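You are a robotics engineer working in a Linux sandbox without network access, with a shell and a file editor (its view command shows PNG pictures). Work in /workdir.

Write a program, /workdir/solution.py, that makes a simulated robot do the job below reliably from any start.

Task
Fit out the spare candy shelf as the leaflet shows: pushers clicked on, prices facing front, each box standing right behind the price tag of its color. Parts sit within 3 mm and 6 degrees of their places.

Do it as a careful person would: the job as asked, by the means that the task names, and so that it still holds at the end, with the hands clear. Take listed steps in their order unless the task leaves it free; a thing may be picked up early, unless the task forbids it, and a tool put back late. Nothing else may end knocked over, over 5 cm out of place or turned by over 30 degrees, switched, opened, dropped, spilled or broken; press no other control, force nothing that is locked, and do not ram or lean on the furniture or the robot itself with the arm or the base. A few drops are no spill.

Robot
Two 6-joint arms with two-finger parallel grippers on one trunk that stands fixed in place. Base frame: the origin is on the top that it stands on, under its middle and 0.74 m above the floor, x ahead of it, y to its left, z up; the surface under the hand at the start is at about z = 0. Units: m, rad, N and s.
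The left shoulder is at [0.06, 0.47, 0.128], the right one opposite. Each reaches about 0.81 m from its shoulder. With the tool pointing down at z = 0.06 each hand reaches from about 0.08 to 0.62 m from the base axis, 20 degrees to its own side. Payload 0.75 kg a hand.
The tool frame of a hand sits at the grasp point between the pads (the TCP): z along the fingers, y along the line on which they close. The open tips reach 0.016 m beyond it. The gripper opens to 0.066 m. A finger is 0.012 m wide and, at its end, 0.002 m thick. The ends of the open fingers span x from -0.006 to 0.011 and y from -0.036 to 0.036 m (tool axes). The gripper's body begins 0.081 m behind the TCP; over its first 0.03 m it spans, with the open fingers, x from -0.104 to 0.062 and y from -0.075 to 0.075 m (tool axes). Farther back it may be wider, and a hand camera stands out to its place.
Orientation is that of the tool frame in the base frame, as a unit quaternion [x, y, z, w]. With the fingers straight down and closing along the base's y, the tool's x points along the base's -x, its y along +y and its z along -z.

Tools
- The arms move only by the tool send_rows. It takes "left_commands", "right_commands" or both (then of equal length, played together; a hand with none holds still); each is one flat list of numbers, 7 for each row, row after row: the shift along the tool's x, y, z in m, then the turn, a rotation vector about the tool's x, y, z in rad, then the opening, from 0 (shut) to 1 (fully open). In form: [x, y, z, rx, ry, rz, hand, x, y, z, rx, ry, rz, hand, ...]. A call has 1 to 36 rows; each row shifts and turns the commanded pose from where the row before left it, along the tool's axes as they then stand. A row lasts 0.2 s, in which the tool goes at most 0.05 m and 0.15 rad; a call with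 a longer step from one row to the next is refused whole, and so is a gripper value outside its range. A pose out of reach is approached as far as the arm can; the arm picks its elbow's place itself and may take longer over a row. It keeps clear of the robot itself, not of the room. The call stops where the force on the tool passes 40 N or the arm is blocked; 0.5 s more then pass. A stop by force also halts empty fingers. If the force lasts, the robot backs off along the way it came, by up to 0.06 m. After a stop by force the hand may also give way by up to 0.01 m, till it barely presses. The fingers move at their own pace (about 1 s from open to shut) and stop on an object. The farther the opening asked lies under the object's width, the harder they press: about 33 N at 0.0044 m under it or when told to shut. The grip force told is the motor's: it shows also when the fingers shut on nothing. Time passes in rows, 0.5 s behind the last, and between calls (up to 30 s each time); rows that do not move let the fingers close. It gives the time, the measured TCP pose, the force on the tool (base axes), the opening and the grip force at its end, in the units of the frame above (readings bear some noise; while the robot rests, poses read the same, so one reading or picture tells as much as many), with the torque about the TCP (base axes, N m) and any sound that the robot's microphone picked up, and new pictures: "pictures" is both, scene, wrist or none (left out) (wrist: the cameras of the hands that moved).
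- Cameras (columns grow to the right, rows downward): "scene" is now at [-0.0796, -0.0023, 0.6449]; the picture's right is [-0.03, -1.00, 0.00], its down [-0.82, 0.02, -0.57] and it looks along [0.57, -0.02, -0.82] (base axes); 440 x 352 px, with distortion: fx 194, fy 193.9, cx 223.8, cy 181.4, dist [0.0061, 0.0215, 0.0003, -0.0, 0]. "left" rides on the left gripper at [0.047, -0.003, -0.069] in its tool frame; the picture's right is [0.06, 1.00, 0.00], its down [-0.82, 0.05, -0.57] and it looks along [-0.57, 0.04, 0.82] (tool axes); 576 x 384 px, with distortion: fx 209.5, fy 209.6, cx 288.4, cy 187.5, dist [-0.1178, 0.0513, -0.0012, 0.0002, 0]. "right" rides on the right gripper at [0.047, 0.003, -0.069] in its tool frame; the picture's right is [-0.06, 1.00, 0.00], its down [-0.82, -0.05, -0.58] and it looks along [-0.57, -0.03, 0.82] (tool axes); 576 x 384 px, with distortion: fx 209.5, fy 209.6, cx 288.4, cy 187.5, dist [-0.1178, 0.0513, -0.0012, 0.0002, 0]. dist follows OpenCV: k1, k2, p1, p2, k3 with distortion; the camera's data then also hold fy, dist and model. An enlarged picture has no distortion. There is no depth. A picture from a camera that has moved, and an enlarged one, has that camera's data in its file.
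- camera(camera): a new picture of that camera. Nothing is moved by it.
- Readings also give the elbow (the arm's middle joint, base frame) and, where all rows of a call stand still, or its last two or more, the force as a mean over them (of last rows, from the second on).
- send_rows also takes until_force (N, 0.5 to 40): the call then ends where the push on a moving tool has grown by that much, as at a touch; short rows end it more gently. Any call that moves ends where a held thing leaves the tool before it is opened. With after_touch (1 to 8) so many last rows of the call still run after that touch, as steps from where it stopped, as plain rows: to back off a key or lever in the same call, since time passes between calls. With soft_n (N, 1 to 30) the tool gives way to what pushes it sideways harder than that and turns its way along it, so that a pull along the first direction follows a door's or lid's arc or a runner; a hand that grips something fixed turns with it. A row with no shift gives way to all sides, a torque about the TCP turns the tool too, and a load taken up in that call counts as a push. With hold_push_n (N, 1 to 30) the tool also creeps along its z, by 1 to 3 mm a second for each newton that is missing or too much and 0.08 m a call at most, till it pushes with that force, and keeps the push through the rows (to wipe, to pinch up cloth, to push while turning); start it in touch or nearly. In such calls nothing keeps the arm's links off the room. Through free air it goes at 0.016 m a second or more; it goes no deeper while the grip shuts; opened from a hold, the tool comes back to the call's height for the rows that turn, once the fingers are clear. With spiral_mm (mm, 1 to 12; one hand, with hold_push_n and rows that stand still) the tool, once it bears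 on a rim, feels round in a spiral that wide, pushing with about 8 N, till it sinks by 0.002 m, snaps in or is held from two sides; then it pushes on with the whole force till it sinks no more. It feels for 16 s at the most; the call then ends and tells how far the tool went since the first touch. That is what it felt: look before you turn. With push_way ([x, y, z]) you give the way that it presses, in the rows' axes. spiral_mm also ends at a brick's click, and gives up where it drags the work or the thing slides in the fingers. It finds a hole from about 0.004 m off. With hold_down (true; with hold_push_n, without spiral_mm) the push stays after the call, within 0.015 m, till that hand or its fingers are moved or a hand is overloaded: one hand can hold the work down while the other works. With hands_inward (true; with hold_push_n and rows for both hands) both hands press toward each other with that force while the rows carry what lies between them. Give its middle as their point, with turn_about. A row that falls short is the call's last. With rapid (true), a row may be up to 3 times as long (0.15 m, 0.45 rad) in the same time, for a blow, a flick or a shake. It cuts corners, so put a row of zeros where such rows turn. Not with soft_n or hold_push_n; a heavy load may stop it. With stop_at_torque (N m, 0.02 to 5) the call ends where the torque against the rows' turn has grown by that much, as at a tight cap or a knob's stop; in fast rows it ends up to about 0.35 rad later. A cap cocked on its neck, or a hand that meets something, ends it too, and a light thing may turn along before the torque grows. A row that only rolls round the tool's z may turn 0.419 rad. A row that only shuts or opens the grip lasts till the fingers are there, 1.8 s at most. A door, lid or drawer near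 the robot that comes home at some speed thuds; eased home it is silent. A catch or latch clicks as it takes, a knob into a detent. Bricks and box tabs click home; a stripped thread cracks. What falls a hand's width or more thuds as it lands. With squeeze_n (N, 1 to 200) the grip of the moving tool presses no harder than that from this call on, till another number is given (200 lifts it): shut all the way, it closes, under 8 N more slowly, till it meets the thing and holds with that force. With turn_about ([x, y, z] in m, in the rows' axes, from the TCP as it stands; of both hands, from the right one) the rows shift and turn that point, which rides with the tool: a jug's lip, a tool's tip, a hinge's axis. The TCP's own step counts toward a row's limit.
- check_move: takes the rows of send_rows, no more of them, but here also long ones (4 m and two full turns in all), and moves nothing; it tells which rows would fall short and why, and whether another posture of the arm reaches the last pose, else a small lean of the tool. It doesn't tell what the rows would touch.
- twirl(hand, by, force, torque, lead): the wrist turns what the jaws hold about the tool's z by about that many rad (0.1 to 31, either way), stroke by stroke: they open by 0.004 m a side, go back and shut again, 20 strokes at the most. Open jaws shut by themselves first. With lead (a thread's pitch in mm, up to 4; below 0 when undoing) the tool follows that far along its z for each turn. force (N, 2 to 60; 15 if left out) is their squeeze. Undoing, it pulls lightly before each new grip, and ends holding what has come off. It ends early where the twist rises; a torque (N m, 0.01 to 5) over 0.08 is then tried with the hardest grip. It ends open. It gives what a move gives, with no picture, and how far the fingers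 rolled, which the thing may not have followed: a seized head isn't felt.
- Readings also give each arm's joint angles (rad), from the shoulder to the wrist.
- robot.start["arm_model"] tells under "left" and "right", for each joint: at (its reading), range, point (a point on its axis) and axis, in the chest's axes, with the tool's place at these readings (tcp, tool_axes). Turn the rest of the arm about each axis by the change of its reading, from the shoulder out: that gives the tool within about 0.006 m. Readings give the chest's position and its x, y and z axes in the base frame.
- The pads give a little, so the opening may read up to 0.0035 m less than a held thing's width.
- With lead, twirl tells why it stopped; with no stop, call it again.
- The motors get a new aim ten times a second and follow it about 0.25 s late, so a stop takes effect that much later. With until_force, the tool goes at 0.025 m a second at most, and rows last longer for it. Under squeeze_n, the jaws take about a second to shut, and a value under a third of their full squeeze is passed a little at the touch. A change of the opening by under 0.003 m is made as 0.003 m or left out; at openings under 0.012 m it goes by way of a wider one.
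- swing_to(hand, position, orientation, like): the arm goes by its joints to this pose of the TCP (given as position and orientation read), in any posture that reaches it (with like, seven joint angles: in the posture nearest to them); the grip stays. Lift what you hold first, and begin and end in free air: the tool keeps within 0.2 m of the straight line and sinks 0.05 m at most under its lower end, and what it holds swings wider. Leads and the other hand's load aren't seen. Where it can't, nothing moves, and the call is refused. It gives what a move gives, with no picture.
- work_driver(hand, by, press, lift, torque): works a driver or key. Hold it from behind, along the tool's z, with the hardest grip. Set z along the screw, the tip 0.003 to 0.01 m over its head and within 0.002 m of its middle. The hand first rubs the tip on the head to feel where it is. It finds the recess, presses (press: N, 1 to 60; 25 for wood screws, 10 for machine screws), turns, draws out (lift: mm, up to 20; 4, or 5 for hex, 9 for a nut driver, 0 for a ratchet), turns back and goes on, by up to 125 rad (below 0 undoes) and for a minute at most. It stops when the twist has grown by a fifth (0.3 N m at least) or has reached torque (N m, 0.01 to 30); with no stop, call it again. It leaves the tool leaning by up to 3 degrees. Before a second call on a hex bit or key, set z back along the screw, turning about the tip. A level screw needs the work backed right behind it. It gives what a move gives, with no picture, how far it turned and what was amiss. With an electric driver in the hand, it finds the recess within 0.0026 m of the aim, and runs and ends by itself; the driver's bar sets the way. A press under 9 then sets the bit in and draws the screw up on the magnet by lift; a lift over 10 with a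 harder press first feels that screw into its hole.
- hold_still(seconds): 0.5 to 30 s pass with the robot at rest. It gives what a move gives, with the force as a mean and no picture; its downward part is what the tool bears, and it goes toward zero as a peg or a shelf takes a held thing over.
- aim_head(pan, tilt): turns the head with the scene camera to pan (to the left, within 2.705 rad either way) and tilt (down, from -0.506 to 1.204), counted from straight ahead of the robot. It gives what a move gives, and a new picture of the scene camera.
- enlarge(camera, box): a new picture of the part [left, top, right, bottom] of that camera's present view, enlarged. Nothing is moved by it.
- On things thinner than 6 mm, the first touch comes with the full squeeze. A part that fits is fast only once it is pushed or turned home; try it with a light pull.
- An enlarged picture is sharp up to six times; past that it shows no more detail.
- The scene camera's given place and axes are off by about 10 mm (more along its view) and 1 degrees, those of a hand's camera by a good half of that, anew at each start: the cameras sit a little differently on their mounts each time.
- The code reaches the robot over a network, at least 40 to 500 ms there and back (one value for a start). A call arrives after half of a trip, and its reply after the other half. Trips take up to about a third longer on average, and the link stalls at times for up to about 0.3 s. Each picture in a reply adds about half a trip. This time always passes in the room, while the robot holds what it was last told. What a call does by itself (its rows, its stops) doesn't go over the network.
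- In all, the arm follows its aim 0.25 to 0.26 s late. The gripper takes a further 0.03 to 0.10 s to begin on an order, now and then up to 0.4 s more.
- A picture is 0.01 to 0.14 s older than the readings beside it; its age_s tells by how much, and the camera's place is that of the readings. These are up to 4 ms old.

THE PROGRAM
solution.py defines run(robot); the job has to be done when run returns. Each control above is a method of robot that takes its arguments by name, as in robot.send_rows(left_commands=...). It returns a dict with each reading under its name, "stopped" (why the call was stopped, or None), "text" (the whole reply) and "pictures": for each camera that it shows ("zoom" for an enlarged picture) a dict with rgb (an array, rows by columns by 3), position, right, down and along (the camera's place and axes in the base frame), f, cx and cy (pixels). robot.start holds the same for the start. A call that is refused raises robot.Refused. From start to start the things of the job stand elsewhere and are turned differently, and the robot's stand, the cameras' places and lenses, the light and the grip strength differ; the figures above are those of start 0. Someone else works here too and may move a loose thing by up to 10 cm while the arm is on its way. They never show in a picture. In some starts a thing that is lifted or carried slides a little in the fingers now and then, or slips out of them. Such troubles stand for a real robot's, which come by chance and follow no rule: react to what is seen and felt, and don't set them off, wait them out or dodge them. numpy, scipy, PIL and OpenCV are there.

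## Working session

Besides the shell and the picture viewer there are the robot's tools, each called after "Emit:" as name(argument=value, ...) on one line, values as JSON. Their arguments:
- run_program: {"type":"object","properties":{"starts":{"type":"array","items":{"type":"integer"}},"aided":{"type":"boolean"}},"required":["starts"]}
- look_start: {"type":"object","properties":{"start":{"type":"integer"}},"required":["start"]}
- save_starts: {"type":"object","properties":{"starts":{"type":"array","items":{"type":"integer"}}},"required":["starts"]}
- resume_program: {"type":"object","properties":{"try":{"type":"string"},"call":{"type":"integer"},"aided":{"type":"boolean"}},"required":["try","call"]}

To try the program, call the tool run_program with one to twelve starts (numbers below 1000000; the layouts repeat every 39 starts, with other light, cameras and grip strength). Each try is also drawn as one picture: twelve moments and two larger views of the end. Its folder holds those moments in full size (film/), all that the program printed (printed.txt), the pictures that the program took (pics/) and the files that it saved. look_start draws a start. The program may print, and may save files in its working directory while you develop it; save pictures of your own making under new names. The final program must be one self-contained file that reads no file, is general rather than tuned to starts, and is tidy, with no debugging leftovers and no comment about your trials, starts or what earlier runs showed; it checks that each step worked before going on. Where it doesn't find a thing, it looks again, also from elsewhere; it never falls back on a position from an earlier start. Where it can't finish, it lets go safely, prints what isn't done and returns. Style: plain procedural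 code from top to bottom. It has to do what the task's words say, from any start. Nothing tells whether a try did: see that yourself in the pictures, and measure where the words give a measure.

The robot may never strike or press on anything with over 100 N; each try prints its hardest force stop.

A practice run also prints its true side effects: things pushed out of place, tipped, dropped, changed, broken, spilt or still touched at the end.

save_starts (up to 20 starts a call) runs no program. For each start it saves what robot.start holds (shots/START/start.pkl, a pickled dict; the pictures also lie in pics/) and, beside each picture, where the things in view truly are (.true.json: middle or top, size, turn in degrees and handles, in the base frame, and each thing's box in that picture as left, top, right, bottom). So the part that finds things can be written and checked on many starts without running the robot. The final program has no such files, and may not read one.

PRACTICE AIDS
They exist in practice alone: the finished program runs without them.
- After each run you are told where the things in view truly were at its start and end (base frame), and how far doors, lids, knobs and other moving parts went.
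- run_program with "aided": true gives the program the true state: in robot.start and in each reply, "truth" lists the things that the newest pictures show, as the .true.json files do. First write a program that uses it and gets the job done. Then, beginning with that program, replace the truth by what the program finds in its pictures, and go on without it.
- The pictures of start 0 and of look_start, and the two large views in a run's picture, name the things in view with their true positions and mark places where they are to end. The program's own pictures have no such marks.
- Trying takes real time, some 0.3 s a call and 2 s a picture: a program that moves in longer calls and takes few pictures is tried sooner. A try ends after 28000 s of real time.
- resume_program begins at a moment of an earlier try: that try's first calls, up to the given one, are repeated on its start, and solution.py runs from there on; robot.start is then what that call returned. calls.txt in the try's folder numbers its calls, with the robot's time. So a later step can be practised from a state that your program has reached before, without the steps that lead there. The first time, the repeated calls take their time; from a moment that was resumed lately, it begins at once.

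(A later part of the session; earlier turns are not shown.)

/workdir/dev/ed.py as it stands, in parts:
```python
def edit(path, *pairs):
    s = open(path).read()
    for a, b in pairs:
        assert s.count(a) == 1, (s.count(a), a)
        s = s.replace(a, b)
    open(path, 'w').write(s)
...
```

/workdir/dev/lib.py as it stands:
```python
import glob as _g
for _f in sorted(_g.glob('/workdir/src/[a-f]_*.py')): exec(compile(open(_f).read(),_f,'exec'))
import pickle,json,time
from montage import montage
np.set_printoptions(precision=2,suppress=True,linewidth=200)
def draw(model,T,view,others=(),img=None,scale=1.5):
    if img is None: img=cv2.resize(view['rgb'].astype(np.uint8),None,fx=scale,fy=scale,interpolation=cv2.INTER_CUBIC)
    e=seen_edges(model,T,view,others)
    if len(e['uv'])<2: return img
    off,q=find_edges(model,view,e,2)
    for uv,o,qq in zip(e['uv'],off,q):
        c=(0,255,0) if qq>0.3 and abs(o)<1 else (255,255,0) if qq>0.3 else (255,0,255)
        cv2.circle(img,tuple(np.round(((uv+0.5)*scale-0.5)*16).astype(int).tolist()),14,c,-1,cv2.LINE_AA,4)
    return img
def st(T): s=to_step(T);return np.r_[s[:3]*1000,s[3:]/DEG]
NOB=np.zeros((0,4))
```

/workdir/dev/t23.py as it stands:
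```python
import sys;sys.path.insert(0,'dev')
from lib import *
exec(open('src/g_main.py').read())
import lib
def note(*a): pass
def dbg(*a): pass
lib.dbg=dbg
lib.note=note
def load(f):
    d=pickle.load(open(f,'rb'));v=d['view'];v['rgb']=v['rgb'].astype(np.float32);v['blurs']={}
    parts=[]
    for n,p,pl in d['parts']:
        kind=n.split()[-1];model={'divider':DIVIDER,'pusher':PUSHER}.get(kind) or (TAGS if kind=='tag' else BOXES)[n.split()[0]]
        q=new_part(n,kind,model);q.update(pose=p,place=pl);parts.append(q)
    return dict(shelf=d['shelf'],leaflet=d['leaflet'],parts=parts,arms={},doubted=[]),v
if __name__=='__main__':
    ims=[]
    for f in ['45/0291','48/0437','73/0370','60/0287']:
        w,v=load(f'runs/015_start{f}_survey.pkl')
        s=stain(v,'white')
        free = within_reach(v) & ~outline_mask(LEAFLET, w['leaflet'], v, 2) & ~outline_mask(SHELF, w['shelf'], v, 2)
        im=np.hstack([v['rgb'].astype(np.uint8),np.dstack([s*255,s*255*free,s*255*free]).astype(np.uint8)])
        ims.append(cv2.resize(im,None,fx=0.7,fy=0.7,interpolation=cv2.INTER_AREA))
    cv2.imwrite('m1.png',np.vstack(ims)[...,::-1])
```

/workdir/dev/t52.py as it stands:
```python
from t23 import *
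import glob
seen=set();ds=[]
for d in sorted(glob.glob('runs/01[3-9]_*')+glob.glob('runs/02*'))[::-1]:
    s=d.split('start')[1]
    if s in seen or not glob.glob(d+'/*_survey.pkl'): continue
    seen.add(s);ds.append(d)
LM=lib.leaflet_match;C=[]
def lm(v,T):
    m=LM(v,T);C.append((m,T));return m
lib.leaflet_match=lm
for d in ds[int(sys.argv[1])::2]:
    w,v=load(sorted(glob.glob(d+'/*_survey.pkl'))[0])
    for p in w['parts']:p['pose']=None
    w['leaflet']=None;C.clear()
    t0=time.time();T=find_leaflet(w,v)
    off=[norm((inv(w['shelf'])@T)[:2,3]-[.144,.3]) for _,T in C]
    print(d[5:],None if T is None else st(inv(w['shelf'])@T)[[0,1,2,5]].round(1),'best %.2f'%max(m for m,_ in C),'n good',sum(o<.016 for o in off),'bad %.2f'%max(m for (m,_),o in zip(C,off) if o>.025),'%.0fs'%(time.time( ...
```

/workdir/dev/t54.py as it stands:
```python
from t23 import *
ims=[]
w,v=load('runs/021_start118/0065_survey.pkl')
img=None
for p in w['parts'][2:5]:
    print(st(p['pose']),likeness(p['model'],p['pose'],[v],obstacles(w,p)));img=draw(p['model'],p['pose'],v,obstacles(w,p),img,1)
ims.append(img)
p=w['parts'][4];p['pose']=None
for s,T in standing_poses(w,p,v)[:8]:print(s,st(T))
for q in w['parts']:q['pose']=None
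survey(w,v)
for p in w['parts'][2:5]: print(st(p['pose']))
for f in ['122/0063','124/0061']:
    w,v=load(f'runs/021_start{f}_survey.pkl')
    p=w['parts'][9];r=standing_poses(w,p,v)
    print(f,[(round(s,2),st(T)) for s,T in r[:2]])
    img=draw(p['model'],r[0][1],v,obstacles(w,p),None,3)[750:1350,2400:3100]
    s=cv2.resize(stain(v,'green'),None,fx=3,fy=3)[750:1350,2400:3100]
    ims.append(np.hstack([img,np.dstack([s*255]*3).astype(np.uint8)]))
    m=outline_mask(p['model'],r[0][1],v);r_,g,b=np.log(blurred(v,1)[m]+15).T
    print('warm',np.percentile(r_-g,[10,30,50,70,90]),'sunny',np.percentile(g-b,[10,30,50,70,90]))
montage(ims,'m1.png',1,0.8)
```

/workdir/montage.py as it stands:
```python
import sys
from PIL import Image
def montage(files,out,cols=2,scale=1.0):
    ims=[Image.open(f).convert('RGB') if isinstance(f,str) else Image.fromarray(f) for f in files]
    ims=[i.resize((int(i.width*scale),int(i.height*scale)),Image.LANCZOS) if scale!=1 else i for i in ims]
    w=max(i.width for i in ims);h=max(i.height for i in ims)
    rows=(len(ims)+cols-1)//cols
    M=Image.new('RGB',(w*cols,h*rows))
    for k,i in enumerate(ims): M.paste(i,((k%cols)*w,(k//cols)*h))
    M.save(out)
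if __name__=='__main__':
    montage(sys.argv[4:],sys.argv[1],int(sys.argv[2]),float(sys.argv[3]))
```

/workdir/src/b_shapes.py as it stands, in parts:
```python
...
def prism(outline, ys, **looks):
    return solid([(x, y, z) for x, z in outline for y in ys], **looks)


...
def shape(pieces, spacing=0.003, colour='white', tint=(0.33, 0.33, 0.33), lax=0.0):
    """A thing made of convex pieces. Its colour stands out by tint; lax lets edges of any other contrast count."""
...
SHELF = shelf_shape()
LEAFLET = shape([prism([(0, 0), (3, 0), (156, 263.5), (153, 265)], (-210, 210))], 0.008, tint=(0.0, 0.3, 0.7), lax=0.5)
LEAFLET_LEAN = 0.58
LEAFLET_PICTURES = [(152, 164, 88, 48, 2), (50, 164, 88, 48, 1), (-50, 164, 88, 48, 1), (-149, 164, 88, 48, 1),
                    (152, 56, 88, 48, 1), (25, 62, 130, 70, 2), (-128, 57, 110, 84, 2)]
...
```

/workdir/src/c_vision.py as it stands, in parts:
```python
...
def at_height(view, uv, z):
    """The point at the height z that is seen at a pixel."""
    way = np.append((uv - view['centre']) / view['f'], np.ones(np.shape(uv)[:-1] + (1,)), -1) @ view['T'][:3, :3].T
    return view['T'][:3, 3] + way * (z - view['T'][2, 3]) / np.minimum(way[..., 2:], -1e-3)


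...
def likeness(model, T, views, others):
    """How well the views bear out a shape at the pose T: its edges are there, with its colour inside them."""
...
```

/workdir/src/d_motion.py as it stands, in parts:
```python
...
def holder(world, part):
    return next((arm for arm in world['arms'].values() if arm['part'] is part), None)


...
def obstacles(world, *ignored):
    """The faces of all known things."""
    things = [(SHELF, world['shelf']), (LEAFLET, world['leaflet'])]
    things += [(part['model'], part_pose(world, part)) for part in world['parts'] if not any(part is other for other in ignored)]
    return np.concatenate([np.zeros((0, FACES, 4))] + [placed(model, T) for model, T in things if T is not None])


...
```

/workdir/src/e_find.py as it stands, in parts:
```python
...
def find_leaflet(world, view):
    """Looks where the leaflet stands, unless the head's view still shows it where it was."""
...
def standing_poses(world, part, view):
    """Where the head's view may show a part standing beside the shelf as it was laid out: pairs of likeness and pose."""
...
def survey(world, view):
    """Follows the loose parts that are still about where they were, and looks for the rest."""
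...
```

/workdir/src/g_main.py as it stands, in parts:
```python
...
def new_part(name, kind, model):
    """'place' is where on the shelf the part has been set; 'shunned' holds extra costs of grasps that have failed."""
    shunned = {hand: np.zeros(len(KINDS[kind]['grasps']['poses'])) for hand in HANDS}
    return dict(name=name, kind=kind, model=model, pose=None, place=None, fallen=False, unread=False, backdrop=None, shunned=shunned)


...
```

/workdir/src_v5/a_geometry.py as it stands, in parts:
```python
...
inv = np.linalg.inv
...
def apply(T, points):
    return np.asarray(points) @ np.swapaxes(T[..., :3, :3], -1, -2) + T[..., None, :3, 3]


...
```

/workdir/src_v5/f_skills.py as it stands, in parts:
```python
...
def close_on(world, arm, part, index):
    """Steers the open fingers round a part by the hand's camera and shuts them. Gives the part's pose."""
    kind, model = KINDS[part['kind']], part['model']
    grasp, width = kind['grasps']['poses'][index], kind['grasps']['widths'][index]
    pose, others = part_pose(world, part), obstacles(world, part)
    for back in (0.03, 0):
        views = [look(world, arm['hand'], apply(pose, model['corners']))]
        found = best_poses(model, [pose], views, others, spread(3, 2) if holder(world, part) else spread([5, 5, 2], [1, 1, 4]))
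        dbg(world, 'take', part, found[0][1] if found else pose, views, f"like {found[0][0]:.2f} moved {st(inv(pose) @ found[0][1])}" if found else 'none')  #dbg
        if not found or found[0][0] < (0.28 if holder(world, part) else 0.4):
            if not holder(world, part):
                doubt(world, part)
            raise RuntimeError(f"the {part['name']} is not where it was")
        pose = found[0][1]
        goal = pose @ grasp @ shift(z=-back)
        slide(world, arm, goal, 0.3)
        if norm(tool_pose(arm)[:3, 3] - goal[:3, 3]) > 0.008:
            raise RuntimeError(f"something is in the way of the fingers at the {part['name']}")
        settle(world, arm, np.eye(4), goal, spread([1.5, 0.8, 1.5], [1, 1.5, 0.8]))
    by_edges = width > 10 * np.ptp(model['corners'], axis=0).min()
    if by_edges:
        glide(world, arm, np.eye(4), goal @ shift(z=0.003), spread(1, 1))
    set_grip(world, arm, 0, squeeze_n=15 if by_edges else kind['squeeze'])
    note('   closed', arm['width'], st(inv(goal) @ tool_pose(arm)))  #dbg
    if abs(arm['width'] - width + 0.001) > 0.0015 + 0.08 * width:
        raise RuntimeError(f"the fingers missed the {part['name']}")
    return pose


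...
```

View /workdir/m1.png

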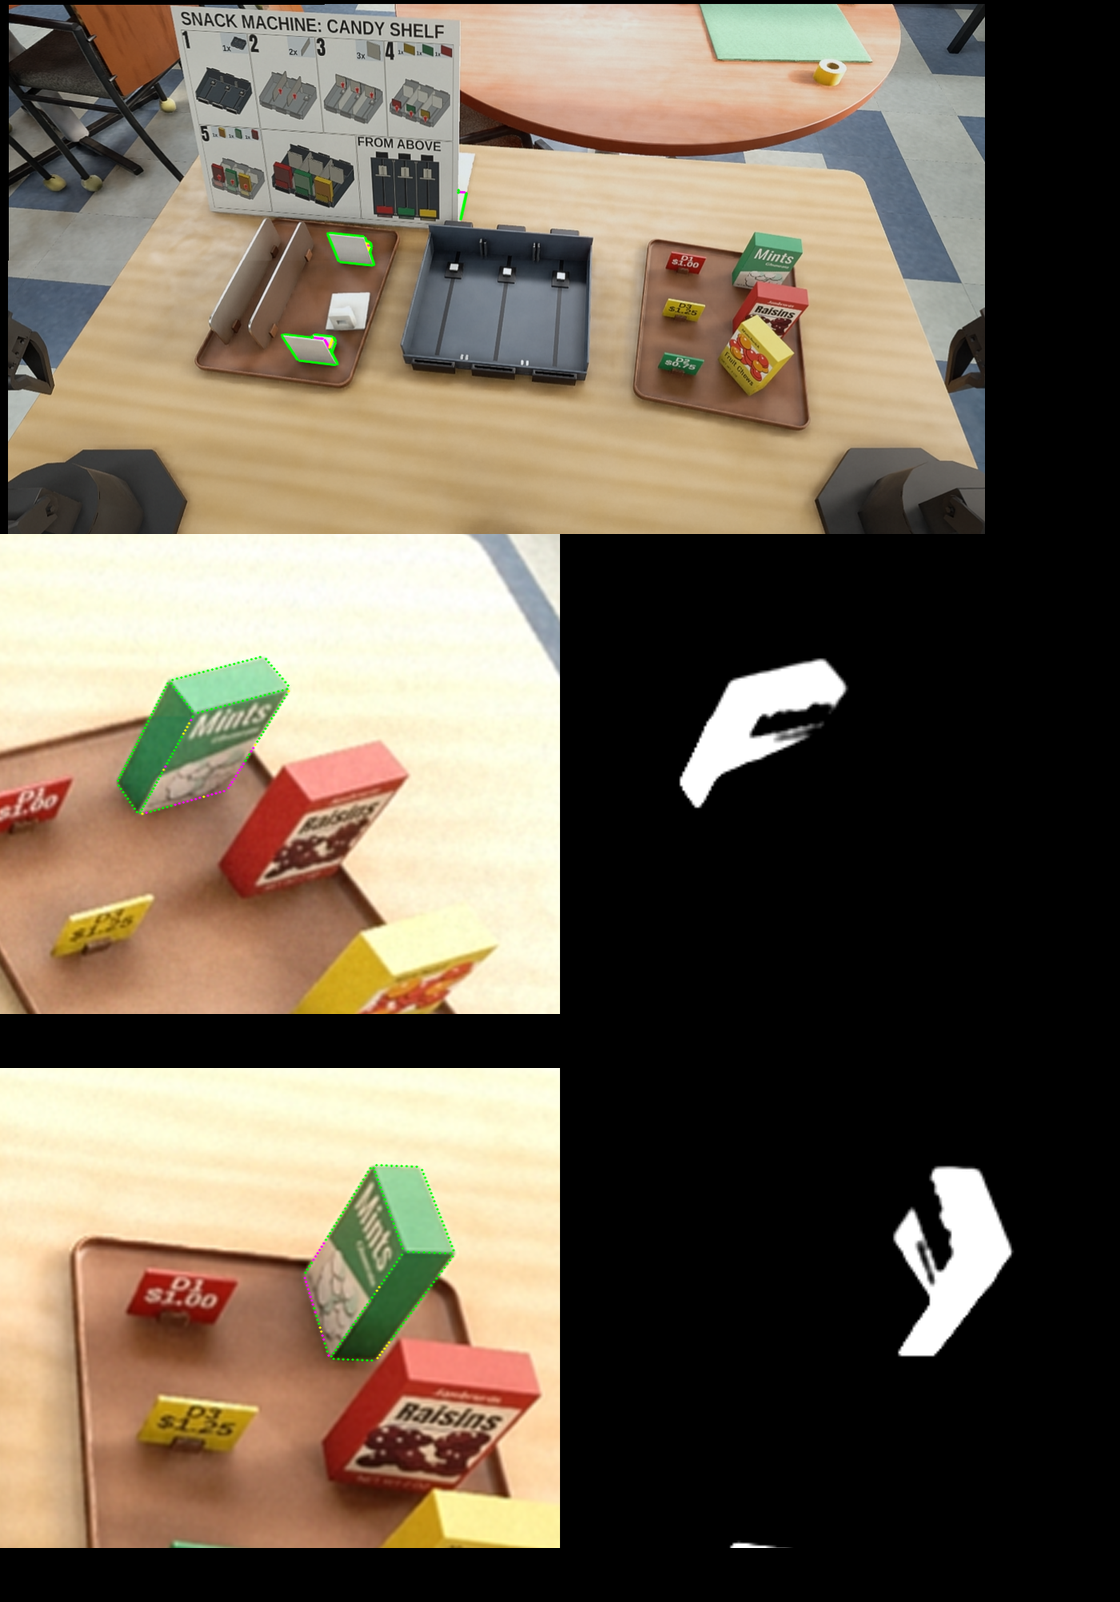

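```bash
cd /workdir && cat > dev/t55.py <<'E'
from t23 import *
import glob,re,collections
w,v=load('runs/021_start118/0065_survey.pkl')
print(apply(inv(w['leaflet']),[at_height(v,np.array([474,154])/0.8,0.004)]))
S=collections.defaultdict(list)
for f in glob.glob('runs/01[78]_*/log.txt')+glob.glob('runs/02[1-9]_*/log.txt'):
    for l in open(f):
        m=re.match(r'\s+\d+_(\w+) (.*?) like (\S+)',l)
        if m:S[m[1],m[2]].append((float(m[3]),f[5:-8]))
for k in sorted(S):
    a=sorted(S[k]);print(k,len(a),'median',a[len(a)//2][0],[x[0] for x in a[:5]],a[0][1])
E
python3 dev/t55.py; grep -h "_seek" runs/021*/log.txt | cut -c1-90; grep -h "^    shelf" runs/021*/log.txt | awk '{print $2}' | sort | head -5 | xargs;  grep -h "calibrated" runs/021*/log.txt | awk '{printf "%s/%s %.1f, ", $2,$3,$4}'
```

```text
[[ 0.19 -0.21  0.  ]]
('done', 'divider') 70 median 0.74 [0.66, 0.66, 0.68, 0.68, 0.68] 017_start18
('done', 'green box') 35 median 0.71 [0.63, 0.66, 0.68, 0.68, 0.68] 018_start3
('done', 'green price tag') 38 median 0.9 [0.8, 0.84, 0.84, 0.86, 0.87] 017_start23
('done', 'red box') 35 median 0.82 [0.73, 0.75, 0.76, 0.76, 0.77] 017_start10
('done', 'red price tag') 39 median 0.89 [0.81, 0.83, 0.84, 0.84, 0.84] 021_start129
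('done', 'yellow box') 34 median 0.65 [0.5, 0.5, 0.51, 0.53, 0.55] 018_start3
('done', 'yellow price tag') 35 median 0.81 [0.59, 0.6, 0.61, 0.63, 0.65] 021_start122
('grip', 'divider') 226 median 0.6 [0.37, 0.37, 0.43, 0.44, 0.46] 017_start23
('grip', 'green box') 111 median 0.51 [0.41, 0.41, 0.42, 0.42, 0.43] 017_start16
('grip', 'green price tag') 146 median 0.79 [0.6, 0.65, 0.66, 0.66, 0.66] 017_start23
('grip', 'pusher') 249 median 0.66 [0.44, 0.45, 0.45, 0.46, 0.46] 017_start15
('grip', 'red box') 119 median 0.67 [0.56, 0.57, 0.57, 0.59, 0.59] 021_start125
('grip', 'red price tag') 149 median 0.86 [0.72, 0.73, 0.74, 0.76, 0.78] 017_start18
('grip', 'yellow box') 120 median 0.59 [0.48, 0.51, 0.52, 0.52, 0.53] 018_start37
('grip', 'yellow price tag') 112 median 0.85 [0.59, 0.62, 0.62, 0.62, 0.63] 017_start19
('stock', 'divider') 775 median 0.88 [0.75, 0.76, 0.76, 0.76, 0.76] 021_start126
('stock', 'green box') 68 median 0.77 [0.72, 0.73, 0.73, 0.74, 0.74] 021_start129
('stock', 'green price tag') 186 median 0.84 [0.73, 0.77, 0.77, 0.78, 0.79] 018_start33
('stock', 'red box') 107 median 0.85 [0.72, 0.74, 0.75, 0.75, 0.76] 021_start123
('stock', 'red price tag') 217 median 0.83 [0.02, 0.59, 0.61, 0.61, 0.62] 017_start3
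('stock', 'yellow box') 35 median 0.7 [0.52, 0.57, 0.59, 0.61, 0.63] 021_start122
('stock', 'yellow price tag') 142 median 0.83 [0.53, 0.53, 0.55, 0.58, 0.58] 018_start38
('take', 'divider') 150 median 0.85 [0.24, 0.43, 0.5, 0.55, 0.59] 017_start2
('take', 'green box') 76 median 0.87 [0.81, 0.83, 0.83, 0.83, 0.84] 018_start38
('take', 'green price tag') 76 median 0.86 [0.68, 0.68, 0.7, 0.72, 0.75] 017_start26
('take', 'pusher') 282 median 0.73 [0.53, 0.54, 0.56, 0.58, 0.59] 017_start3
('take', 'red box') 70 median 0.91 [0.71, 0.73, 0.73, 0.76, 0.77] 017_start10
('take', 'red price tag') 92 median 0.83 [0.6, 0.64, 0.64, 0.69, 0.69] 021_start118
('take', 'yellow box') 68 median 0.85 [0.45, 0.52, 0.58, 0.65, 0.68] 021_start122
('take', 'yellow price tag') 70 median 0.76 [0.43, 0.44, 0.44, 0.44, 0.46] 018_start30
   0066_seek green box 0.87 [ 444.5 -355.3    2.8   -1.4   -0.9   17.1] 0.87 [ 444.5 -355.
   0070_seek green box 0.88 [ 443.1 -353.7    3.3   -0.2   -0.1   17.5] 0.88 [ 443.1 -353.
   0064_seek green box 0.90 [ 440.1 -427.2    3.4    0.2    0.    87.6] 0.90 [ 440.1 -427.
   0068_seek green box 0.86 [ 440.6 -427.     4.1   -0.    -0.1   87.9] 0.86 [ 440.6 -427.
0.56 0.59 0.60 0.61 0.64
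7/7 0.7, 8/8 0.9, 8/8 1.0, 8/8 0.8, 8/8 1.0, 7/7 1.1, 7/7 0.9, 8/8 1.3, 8/8 1.0, 7/7 0.7, 7/7 1.2, 8/8 0.8, 7/7 1.0, 8/8 0.7, 7/7 0.7, 7/7 0.8, 8/8 1.0, 8/8 0.7, 8/8 0.9, 8/8 0.8, 8/8 0.8, 8/8 2.3, 8/8 0.8, 8/8 0.7, 
```

```bash
cd /workdir && grep "_take yellow" runs/01[78]_*/log.txt runs/021*/log.txt | awk '{for(i=1;i<=NF;i++) if($i=="like" && $(i+1)<0.55) print}' | cut -c6-140; F=$(grep "_take yellow" runs/01[78]_*/log.txt runs/021*/log.txt | awk '{for(i=1;i<=NF;i++) if($i=="like" && $(i+1)<0.475) {sub("log.txt:","",$1); print $1 $2 ".jpg"}}'); python3 montage.py /tmp/y.png 3 0.8 $F
```

```text
017_start18/log.txt:   0590_take yellow price tag like 0.46 moved [-0.  -0.5  0.4 -0.1  0.3 -1.9] 984.4
018_start18/log.txt:   0527_take yellow price tag like 0.44 moved [-0.7 -0.5  0.4 -0.1  0.2 -1.6] 887.0
018_start18/log.txt:   0529_take yellow price tag like 0.44 moved [ 0.1 -0.1  0.   0.1 -0.  -0.2] 889.7
018_start3/log.txt:   0532_take yellow price tag like 0.52 moved [-0.6  0.2 -0.7 -0.  -0.9 -0.6] 861.0
018_start30/log.txt:   0559_take yellow price tag like 0.43 moved [-0.1  0.4  0.6 -0.1 -0.2 -1.1] 880.0
018_start30/log.txt:   0561_take yellow price tag like 0.44 moved [ 0.3 -0.3  0.2 -0.   0.  -0.2] 882.5
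018_start30/log.txt:   0749_take yellow box like 0.52 moved [-0.5  0.5  0.8  0.4 -0.   0. ] 1154.7
021_start122/log.txt:   0711_take yellow box like 0.45 moved [-0.9  1.4  0.5  0.8 -0.  -0.5] 1082.7
021_start124/log.txt:   0555_take yellow price tag like 0.52 moved [ 0.1  0.4  0.5 -0.1  0.9 -1.7] 847.5
```

View /tmp/y.png

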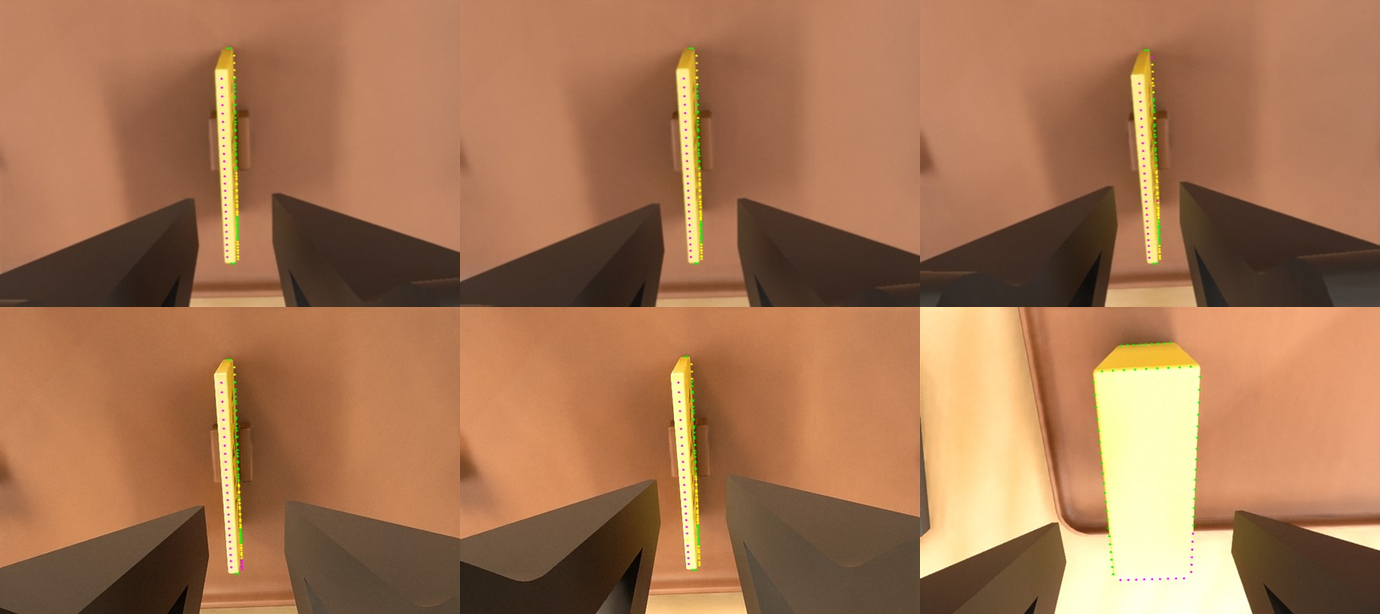

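```bash
cd /workdir && grep -A2 "_take" runs/01[3-9]_*/log.txt runs/02*/log.txt | awk '{p=0;for(i=1;i<=NF;i++) if($i=="like" && $(i+1)<0.42 && $2~/take/) p=1; if(p){n=3}; if(n>0){print;n--}}' | cut -c6-150 | head -50
```

```text
014_start0/log.txt:   0534_take divider like 0.31 moved [-2.   0.   0.9  0.3  1.9 -0.5] 882.8
014_start0/log.txt:   0537_take divider like 0.36 moved [-0.3  0.9  0.5  1.9  0.1 -0. ] 887.3
014_start0/log.txt-   closed 0.0021 [-0.   0.3  1.1 -0.1 -0.2 -0.2]
014_start0/log.txt-   0543_grip divider like 0.42 moved [ 0.9 -0.1  1.5 -0.2  1.3  0.4] 897.3
014_start31/log.txt:   0701_take yellow price tag like 0.29 moved [-0.3 -0.3  0.   0.  -1.2  4. ] 1349.8
014_start31/log.txt-TROUBLE the yellow price tag is not where it was [1353.6, 703]
014_start31/log.txt-  MISSING divider
014_start5/log.txt:   0176_take divider like 0.34 moved [ 0.2 -0.2  1.2  0.  -0.3  0.6] 326.9
014_start5/log.txt:   0178_take divider like 0.48 moved [ 0.3  0.1  0.5  0.  -0.3  0.1] 329.3
014_start5/log.txt-   closed 0.0023 [ 0.2 -0.6  1.2  0.2  0.1 -0.1]
015_start71/log.txt:   0484_take divider like 0.36 moved [-0.2  0.3 -2.5 -0.1  0.3  0.3] 768.5
015_start71/log.txt:   0486_take divider like 0.48 moved [ 0.3  0.1  0.9  0.4 -0.6 -0.3] 771.0
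015_start71/log.txt-   closed 0.002 [ 0.7 -0.5 -1.6  0.9 -0.5  0.1]
017_start2/log.txt:   0078_take divider like 0.24 moved [-4.3  0.7  0.8 -0.7 -0.1 -0.7] 195.8
017_start2/log.txt-TROUBLE the divider is not where it was [198.2, 80] 
017_start2/log.txt-    shelf 0.89 [ 0.  0. -0.]
019_start15/log.txt:   0249_take pusher like 0.26 moved [-1.4 -2.1  0.5 -0.2  0.5 -0.1] 491.6
019_start15/log.txt-TROUBLE the pusher is not where it was [495.2, 251] 
019_start15/log.txt-PLAN pusher 6.9 [('left', 0), ('right', 30)] 495.2
019_start16/log.txt:   1284_take yellow box like 0.35 moved [-0.1  1.2  1.7  0.3 -0.   0.1] 2022.3
019_start16/log.txt-   closed 0.0284 [ 1.3 -1.7  0.   0.1 -0.2  0.1]
019_start16/log.txt-TROUBLE the left arm stopped: the yellow box slipped out [2038.4, 1289] 
```

```bash
cd /workdir && python3 - <<'E'
exec(open('dev/ed.py').read())
edit('src/b_shapes.py',("LEAFLET = shape([prism([(0, 0), (3, 0), (156, 263.5), (153, 265)], (-210, 210))], 0.008, tint=(0.0, 0.3, 0.7), lax=0.5)\nLEAFLET_LEAN = 0.58\n",
"""LEAFLET = shape([prism([(0, 0), (3, 0), (156, 263.5), (153, 265)], (-210, 210)),
                 prism([(3, 0), (190, 0), (156, 263.5)], (-210, 210), edges='none')], 0.008, tint=(0.0, 0.3, 0.7), lax=0.5)
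LEAFLET_LEAN = 0.58
# The pictures on it: where their middles lie across and up, their width, their height and how dark they are.
"""))
edit('src/f_skills.py',("(0.28 if holder(world, part) else 0.4)","0.28"))
E
python3 build.py; (python3 dev/t52.py 0 > /tmp/a0.txt 2>&1 & python3 dev/t52.py 1 > /tmp/a1.txt 2>&1; wait); cat /tmp/a0.txt /tmp/a1.txt | sed 's/.*start//; s/  */ /g' | paste - - ; python3 dev/t54.py | head -9
```

```text
1942 lines
130 None best 0.82 n good 2 bad 0.43 8s	128 None best 0.82 n good 3 bad 0.32 8s
126 None best 0.82 n good 4 bad 0.48 9s	124 None best 0.83 n good 4 bad 0.50 8s
122 None best 0.83 n good 8 bad 0.48 8s	118 None best 0.82 n good 4 bad 0.37 8s
38 None best 0.81 n good 3 bad 0.51 8s	33 None best 0.82 n good 6 bad 0.41 8s
29 None best 0.82 n good 6 bad 0.55 8s	37 None best 0.80 n good 8 bad 0.35 8s
23 None best 0.82 n good 5 bad 0.41 8s	16 None best 0.80 n good 7 bad 0.51 9s
10 None best 0.82 n good 4 bad 0.36 9s	50 None best 0.82 n good 4 bad 0.50 8s
73 None best 0.82 n good 4 bad 0.42 9s	60 None best 0.82 n good 6 bad 0.49 9s
48 None best 0.81 n good 4 bad 0.47 8s	44 None best 0.81 n good 4 bad 0.52 9s
5 None best 0.81 n good 8 bad 0.36 9s	0 None best 0.81 n good 4 bad 0.52 9s
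129 None best 0.84 n good 3 bad 0.53 9s	127 None best 0.81 n good 7 bad 0.37 8s
125 None best 0.80 n good 4 bad 0.45 8s	123 None best 0.82 n good 4 bad 0.46 9s
121 None best 0.82 n good 5 bad 0.33 9s	117 None best 0.81 n good 3 bad 0.32 10s
36 None best 0.79 n good 4 bad 0.46 8s	30 None best 0.83 n good 4 bad 0.39 8s
19 None best 0.82 n good 6 bad 0.36 8s	26 None best 0.80 n good 4 bad 0.46 8s
2 None best 0.82 n good 2 bad 0.50 8s	15 None best 0.82 n good 8 bad 0.45 8s
7 None best 0.81 n good 4 bad 0.53 8s	21 None best 0.82 n good 8 bad 0.43 9s
71 None best 0.82 n good 2 bad 0.41 9s	51 None best 0.83 n good 4 bad 0.54 9s
45 None best 0.82 n good 4 bad 0.47 8s	31 None best 0.81 n good 2 bad 0.41 9s
13 None best 0.82 n good 2 bad 0.44 9s	
[478.93 227.66   4.15   0.05   0.09  -8.01] 0.7341106707053362
[304.98 253.42   4.23   0.18   0.33  -7.84] 0.6625724901230897
[616.02  93.33  24.2   -5.08 -89.9   -5.06] 0.7181581979607267
0.563547911688319 [ 338.34  227.07   23.53 -126.9    -2.26 -126.58]
0.5635362907188779 [ 338.34  227.06   23.53 -126.9    -2.26 -126.57]
0.5635268920479072 [ 338.34  227.06   23.54 -126.91   -2.26 -126.57]
0.563487473860467 [ 338.33  227.06   23.54 -126.91   -2.26 -126.57]
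0.5634633408647544 [ 338.33  227.06   23.54 -126.91   -2.26 -126.57]
0.5634453480623245 [ 338.33  227.06   23.54 -126.91   -2.26 -126.57]
```

```bash
cd /workdir && cat > dev/t56.py <<'E'
from t23 import *
import glob
seen=set();ds=[]
for d in sorted(glob.glob('runs/01[3-9]_*')+glob.glob('runs/02*'))[::-1]:
    s=d.split('start')[1]
    if s in seen or not glob.glob(d+'/*_survey.pkl'): continue
    seen.add(s);ds.append(d)
for d in ds[int(sys.argv[1])::2]:
    w,v=load(sorted(glob.glob(d+'/*_survey.pkl'))[0])
    for p in w['parts']:p['pose']=None
    find_leaflet(w,v);survey(w,v);o=[]
    for p in w['parts']: o.append('NO' if p['pose'] is None else '%d'%(100*likeness(p['model'],p['pose'],[v],obstacles(w,p))))
    x=[]
    for i in (0,2,5,6,7,8,9,10):
        p=w['parts'][i];q=new_part(p['name'],p['kind'],p['model']);w['parts'].append(q)
        r=standing_poses(w,q,v);x.append('%d'%(100*r[0][0]) if r else '--');w['parts'].pop()
    print(d[5:].split('start')[1],*o,'| ghosts',*x,flush=True)
E
(python3 dev/t56.py 0 > /tmp/a0.txt 2>&1 & python3 dev/t56.py 1 > /tmp/a1.txt 2>&1; wait); cat /tmp/a0.txt /tmp/a1.txt
```

```text
130 76 68 79 71 66 67 73 79 69 65 73 | ghosts 24 21 -- -- -- -- -- --
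128 64 52 66 64 64 64 68 69 64 55 63 | ghosts 27 26 24 -- -- -- -- --
126 68 67 66 66 66 59 71 77 72 60 75 | ghosts 23 20 26 -- -- -- -- --
124 72 71 71 65 61 65 69 67 67 NO 66 | ghosts 28 25 -- 37 -- -- 41 37
122 71 66 76 71 63 65 57 58 65 NO 59 | ghosts 37 30 -- 41 -- -- 47 24
118 71 68 73 66 56 58 79 71 78 67 77 | ghosts 32 20 -- -- -- -- -- --
38 76 69 74 72 67 64 78 67 86 63 64 | ghosts 31 23 43 -- -- -- -- --
33 66 64 68 61 58 58 78 78 71 58 79 | ghosts 32 -- 21 -- -- -- -- --
29 72 62 74 67 67 70 77 75 66 62 70 | ghosts 38 34 -- -- -- -- -- --
37 73 70 85 83 81 71 77 77 77 73 80 | ghosts 33 46 -- -- -- -- -- --
23 72 67 82 78 70 68 77 71 90 66 73 | ghosts 32 27 -- -- -- -- -- --
16 78 69 72 69 62 71 76 77 78 70 81 | ghosts 33 20 -- -- -- -- -- --
10 72 66 77 72 68 65 77 78 70 64 77 | ghosts 28 28 -- -- -- -- -- --
50 64 59 69 68 63 67 77 78 78 63 77 | ghosts 26 40 28 -- -- -- -- --
73 64 63 77 75 59 61 77 74 73 63 76 | ghosts 28 30 26 -- -- 36 -- --
60 72 68 65 61 58 60 75 69 73 54 71 | ghosts 36 26 -- -- -- -- -- --
48 62 58 75 69 69 62 76 78 73 71 80 | ghosts 25 30 26 -- -- -- -- --
44 71 67 90 89 85 70 77 79 72 68 79 | ghosts 30 20 58 -- -- -- -- --
5 77 72 78 68 65 63 73 79 69 61 75 | ghosts 26 49 -- -- -- -- -- --
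0 70 62 74 69 60 65 76 79 73 64 82 | ghosts 26 -- -- -- -- -- -- --
129 75 68 77 69 64 71 76 79 70 65 79 | ghosts 39 28 27 -- -- -- -- --
127 64 62 78 71 69 66 74 74 71 66 75 | ghosts 40 20 -- -- -- -- -- --
125 64 53 65 57 57 63 75 77 81 64 78 | ghosts 30 25 24 -- -- -- -- --
123 57 57 76 65 64 60 75 77 62 63 74 | ghosts 23 -- -- -- -- -- -- --
121 75 69 73 71 58 66 77 79 78 71 80 | ghosts 31 28 -- -- -- -- -- --
117 77 64 70 67 61 70 76 79 74 67 82 | ghosts 25 22 -- -- -- -- -- --
36 75 72 78 69 65 69 78 78 74 65 72 | ghosts 21 31 -- -- -- -- -- --
30 71 70 70 56 54 57 70 63 54 NO 65 | ghosts 38 26 -- 37 -- -- 46 23
19 63 60 66 65 64 64 70 73 73 57 73 | ghosts 29 -- 24 -- -- -- -- --
26 71 66 78 68 66 66 76 79 72 71 78 | ghosts 36 -- -- -- -- -- -- --
2 60 NO 72 72 62 59 74 68 72 65 73 | ghosts 47 21 -- -- -- -- -- --
15 63 63 64 63 54 70 71 76 71 58 62 | ghosts 36 23 -- -- -- -- -- --
7 72 67 78 74 72 69 78 72 77 62 75 | ghosts 34 24 -- -- -- -- -- --
21 74 72 64 64 62 65 74 75 64 NO 73 | ghosts 40 25 -- 44 -- -- 49 28
71 75 69 76 68 64 62 66 77 64 61 71 | ghosts 33 39 -- -- -- -- -- --
51 78 65 82 71 66 72 79 79 74 68 80 | ghosts 29 30 21 -- -- -- -- --
45 63 59 77 67 64 66 78 75 69 66 74 | ghosts 25 21 -- -- -- -- -- --
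31 66 66 79 75 63 67 78 78 73 68 81 | ghosts 25 20 -- -- -- -- -- --
13 72 67 75 70 64 76 67 79 69 59 77 | ghosts 26 28 -- -- -- -- -- --
```

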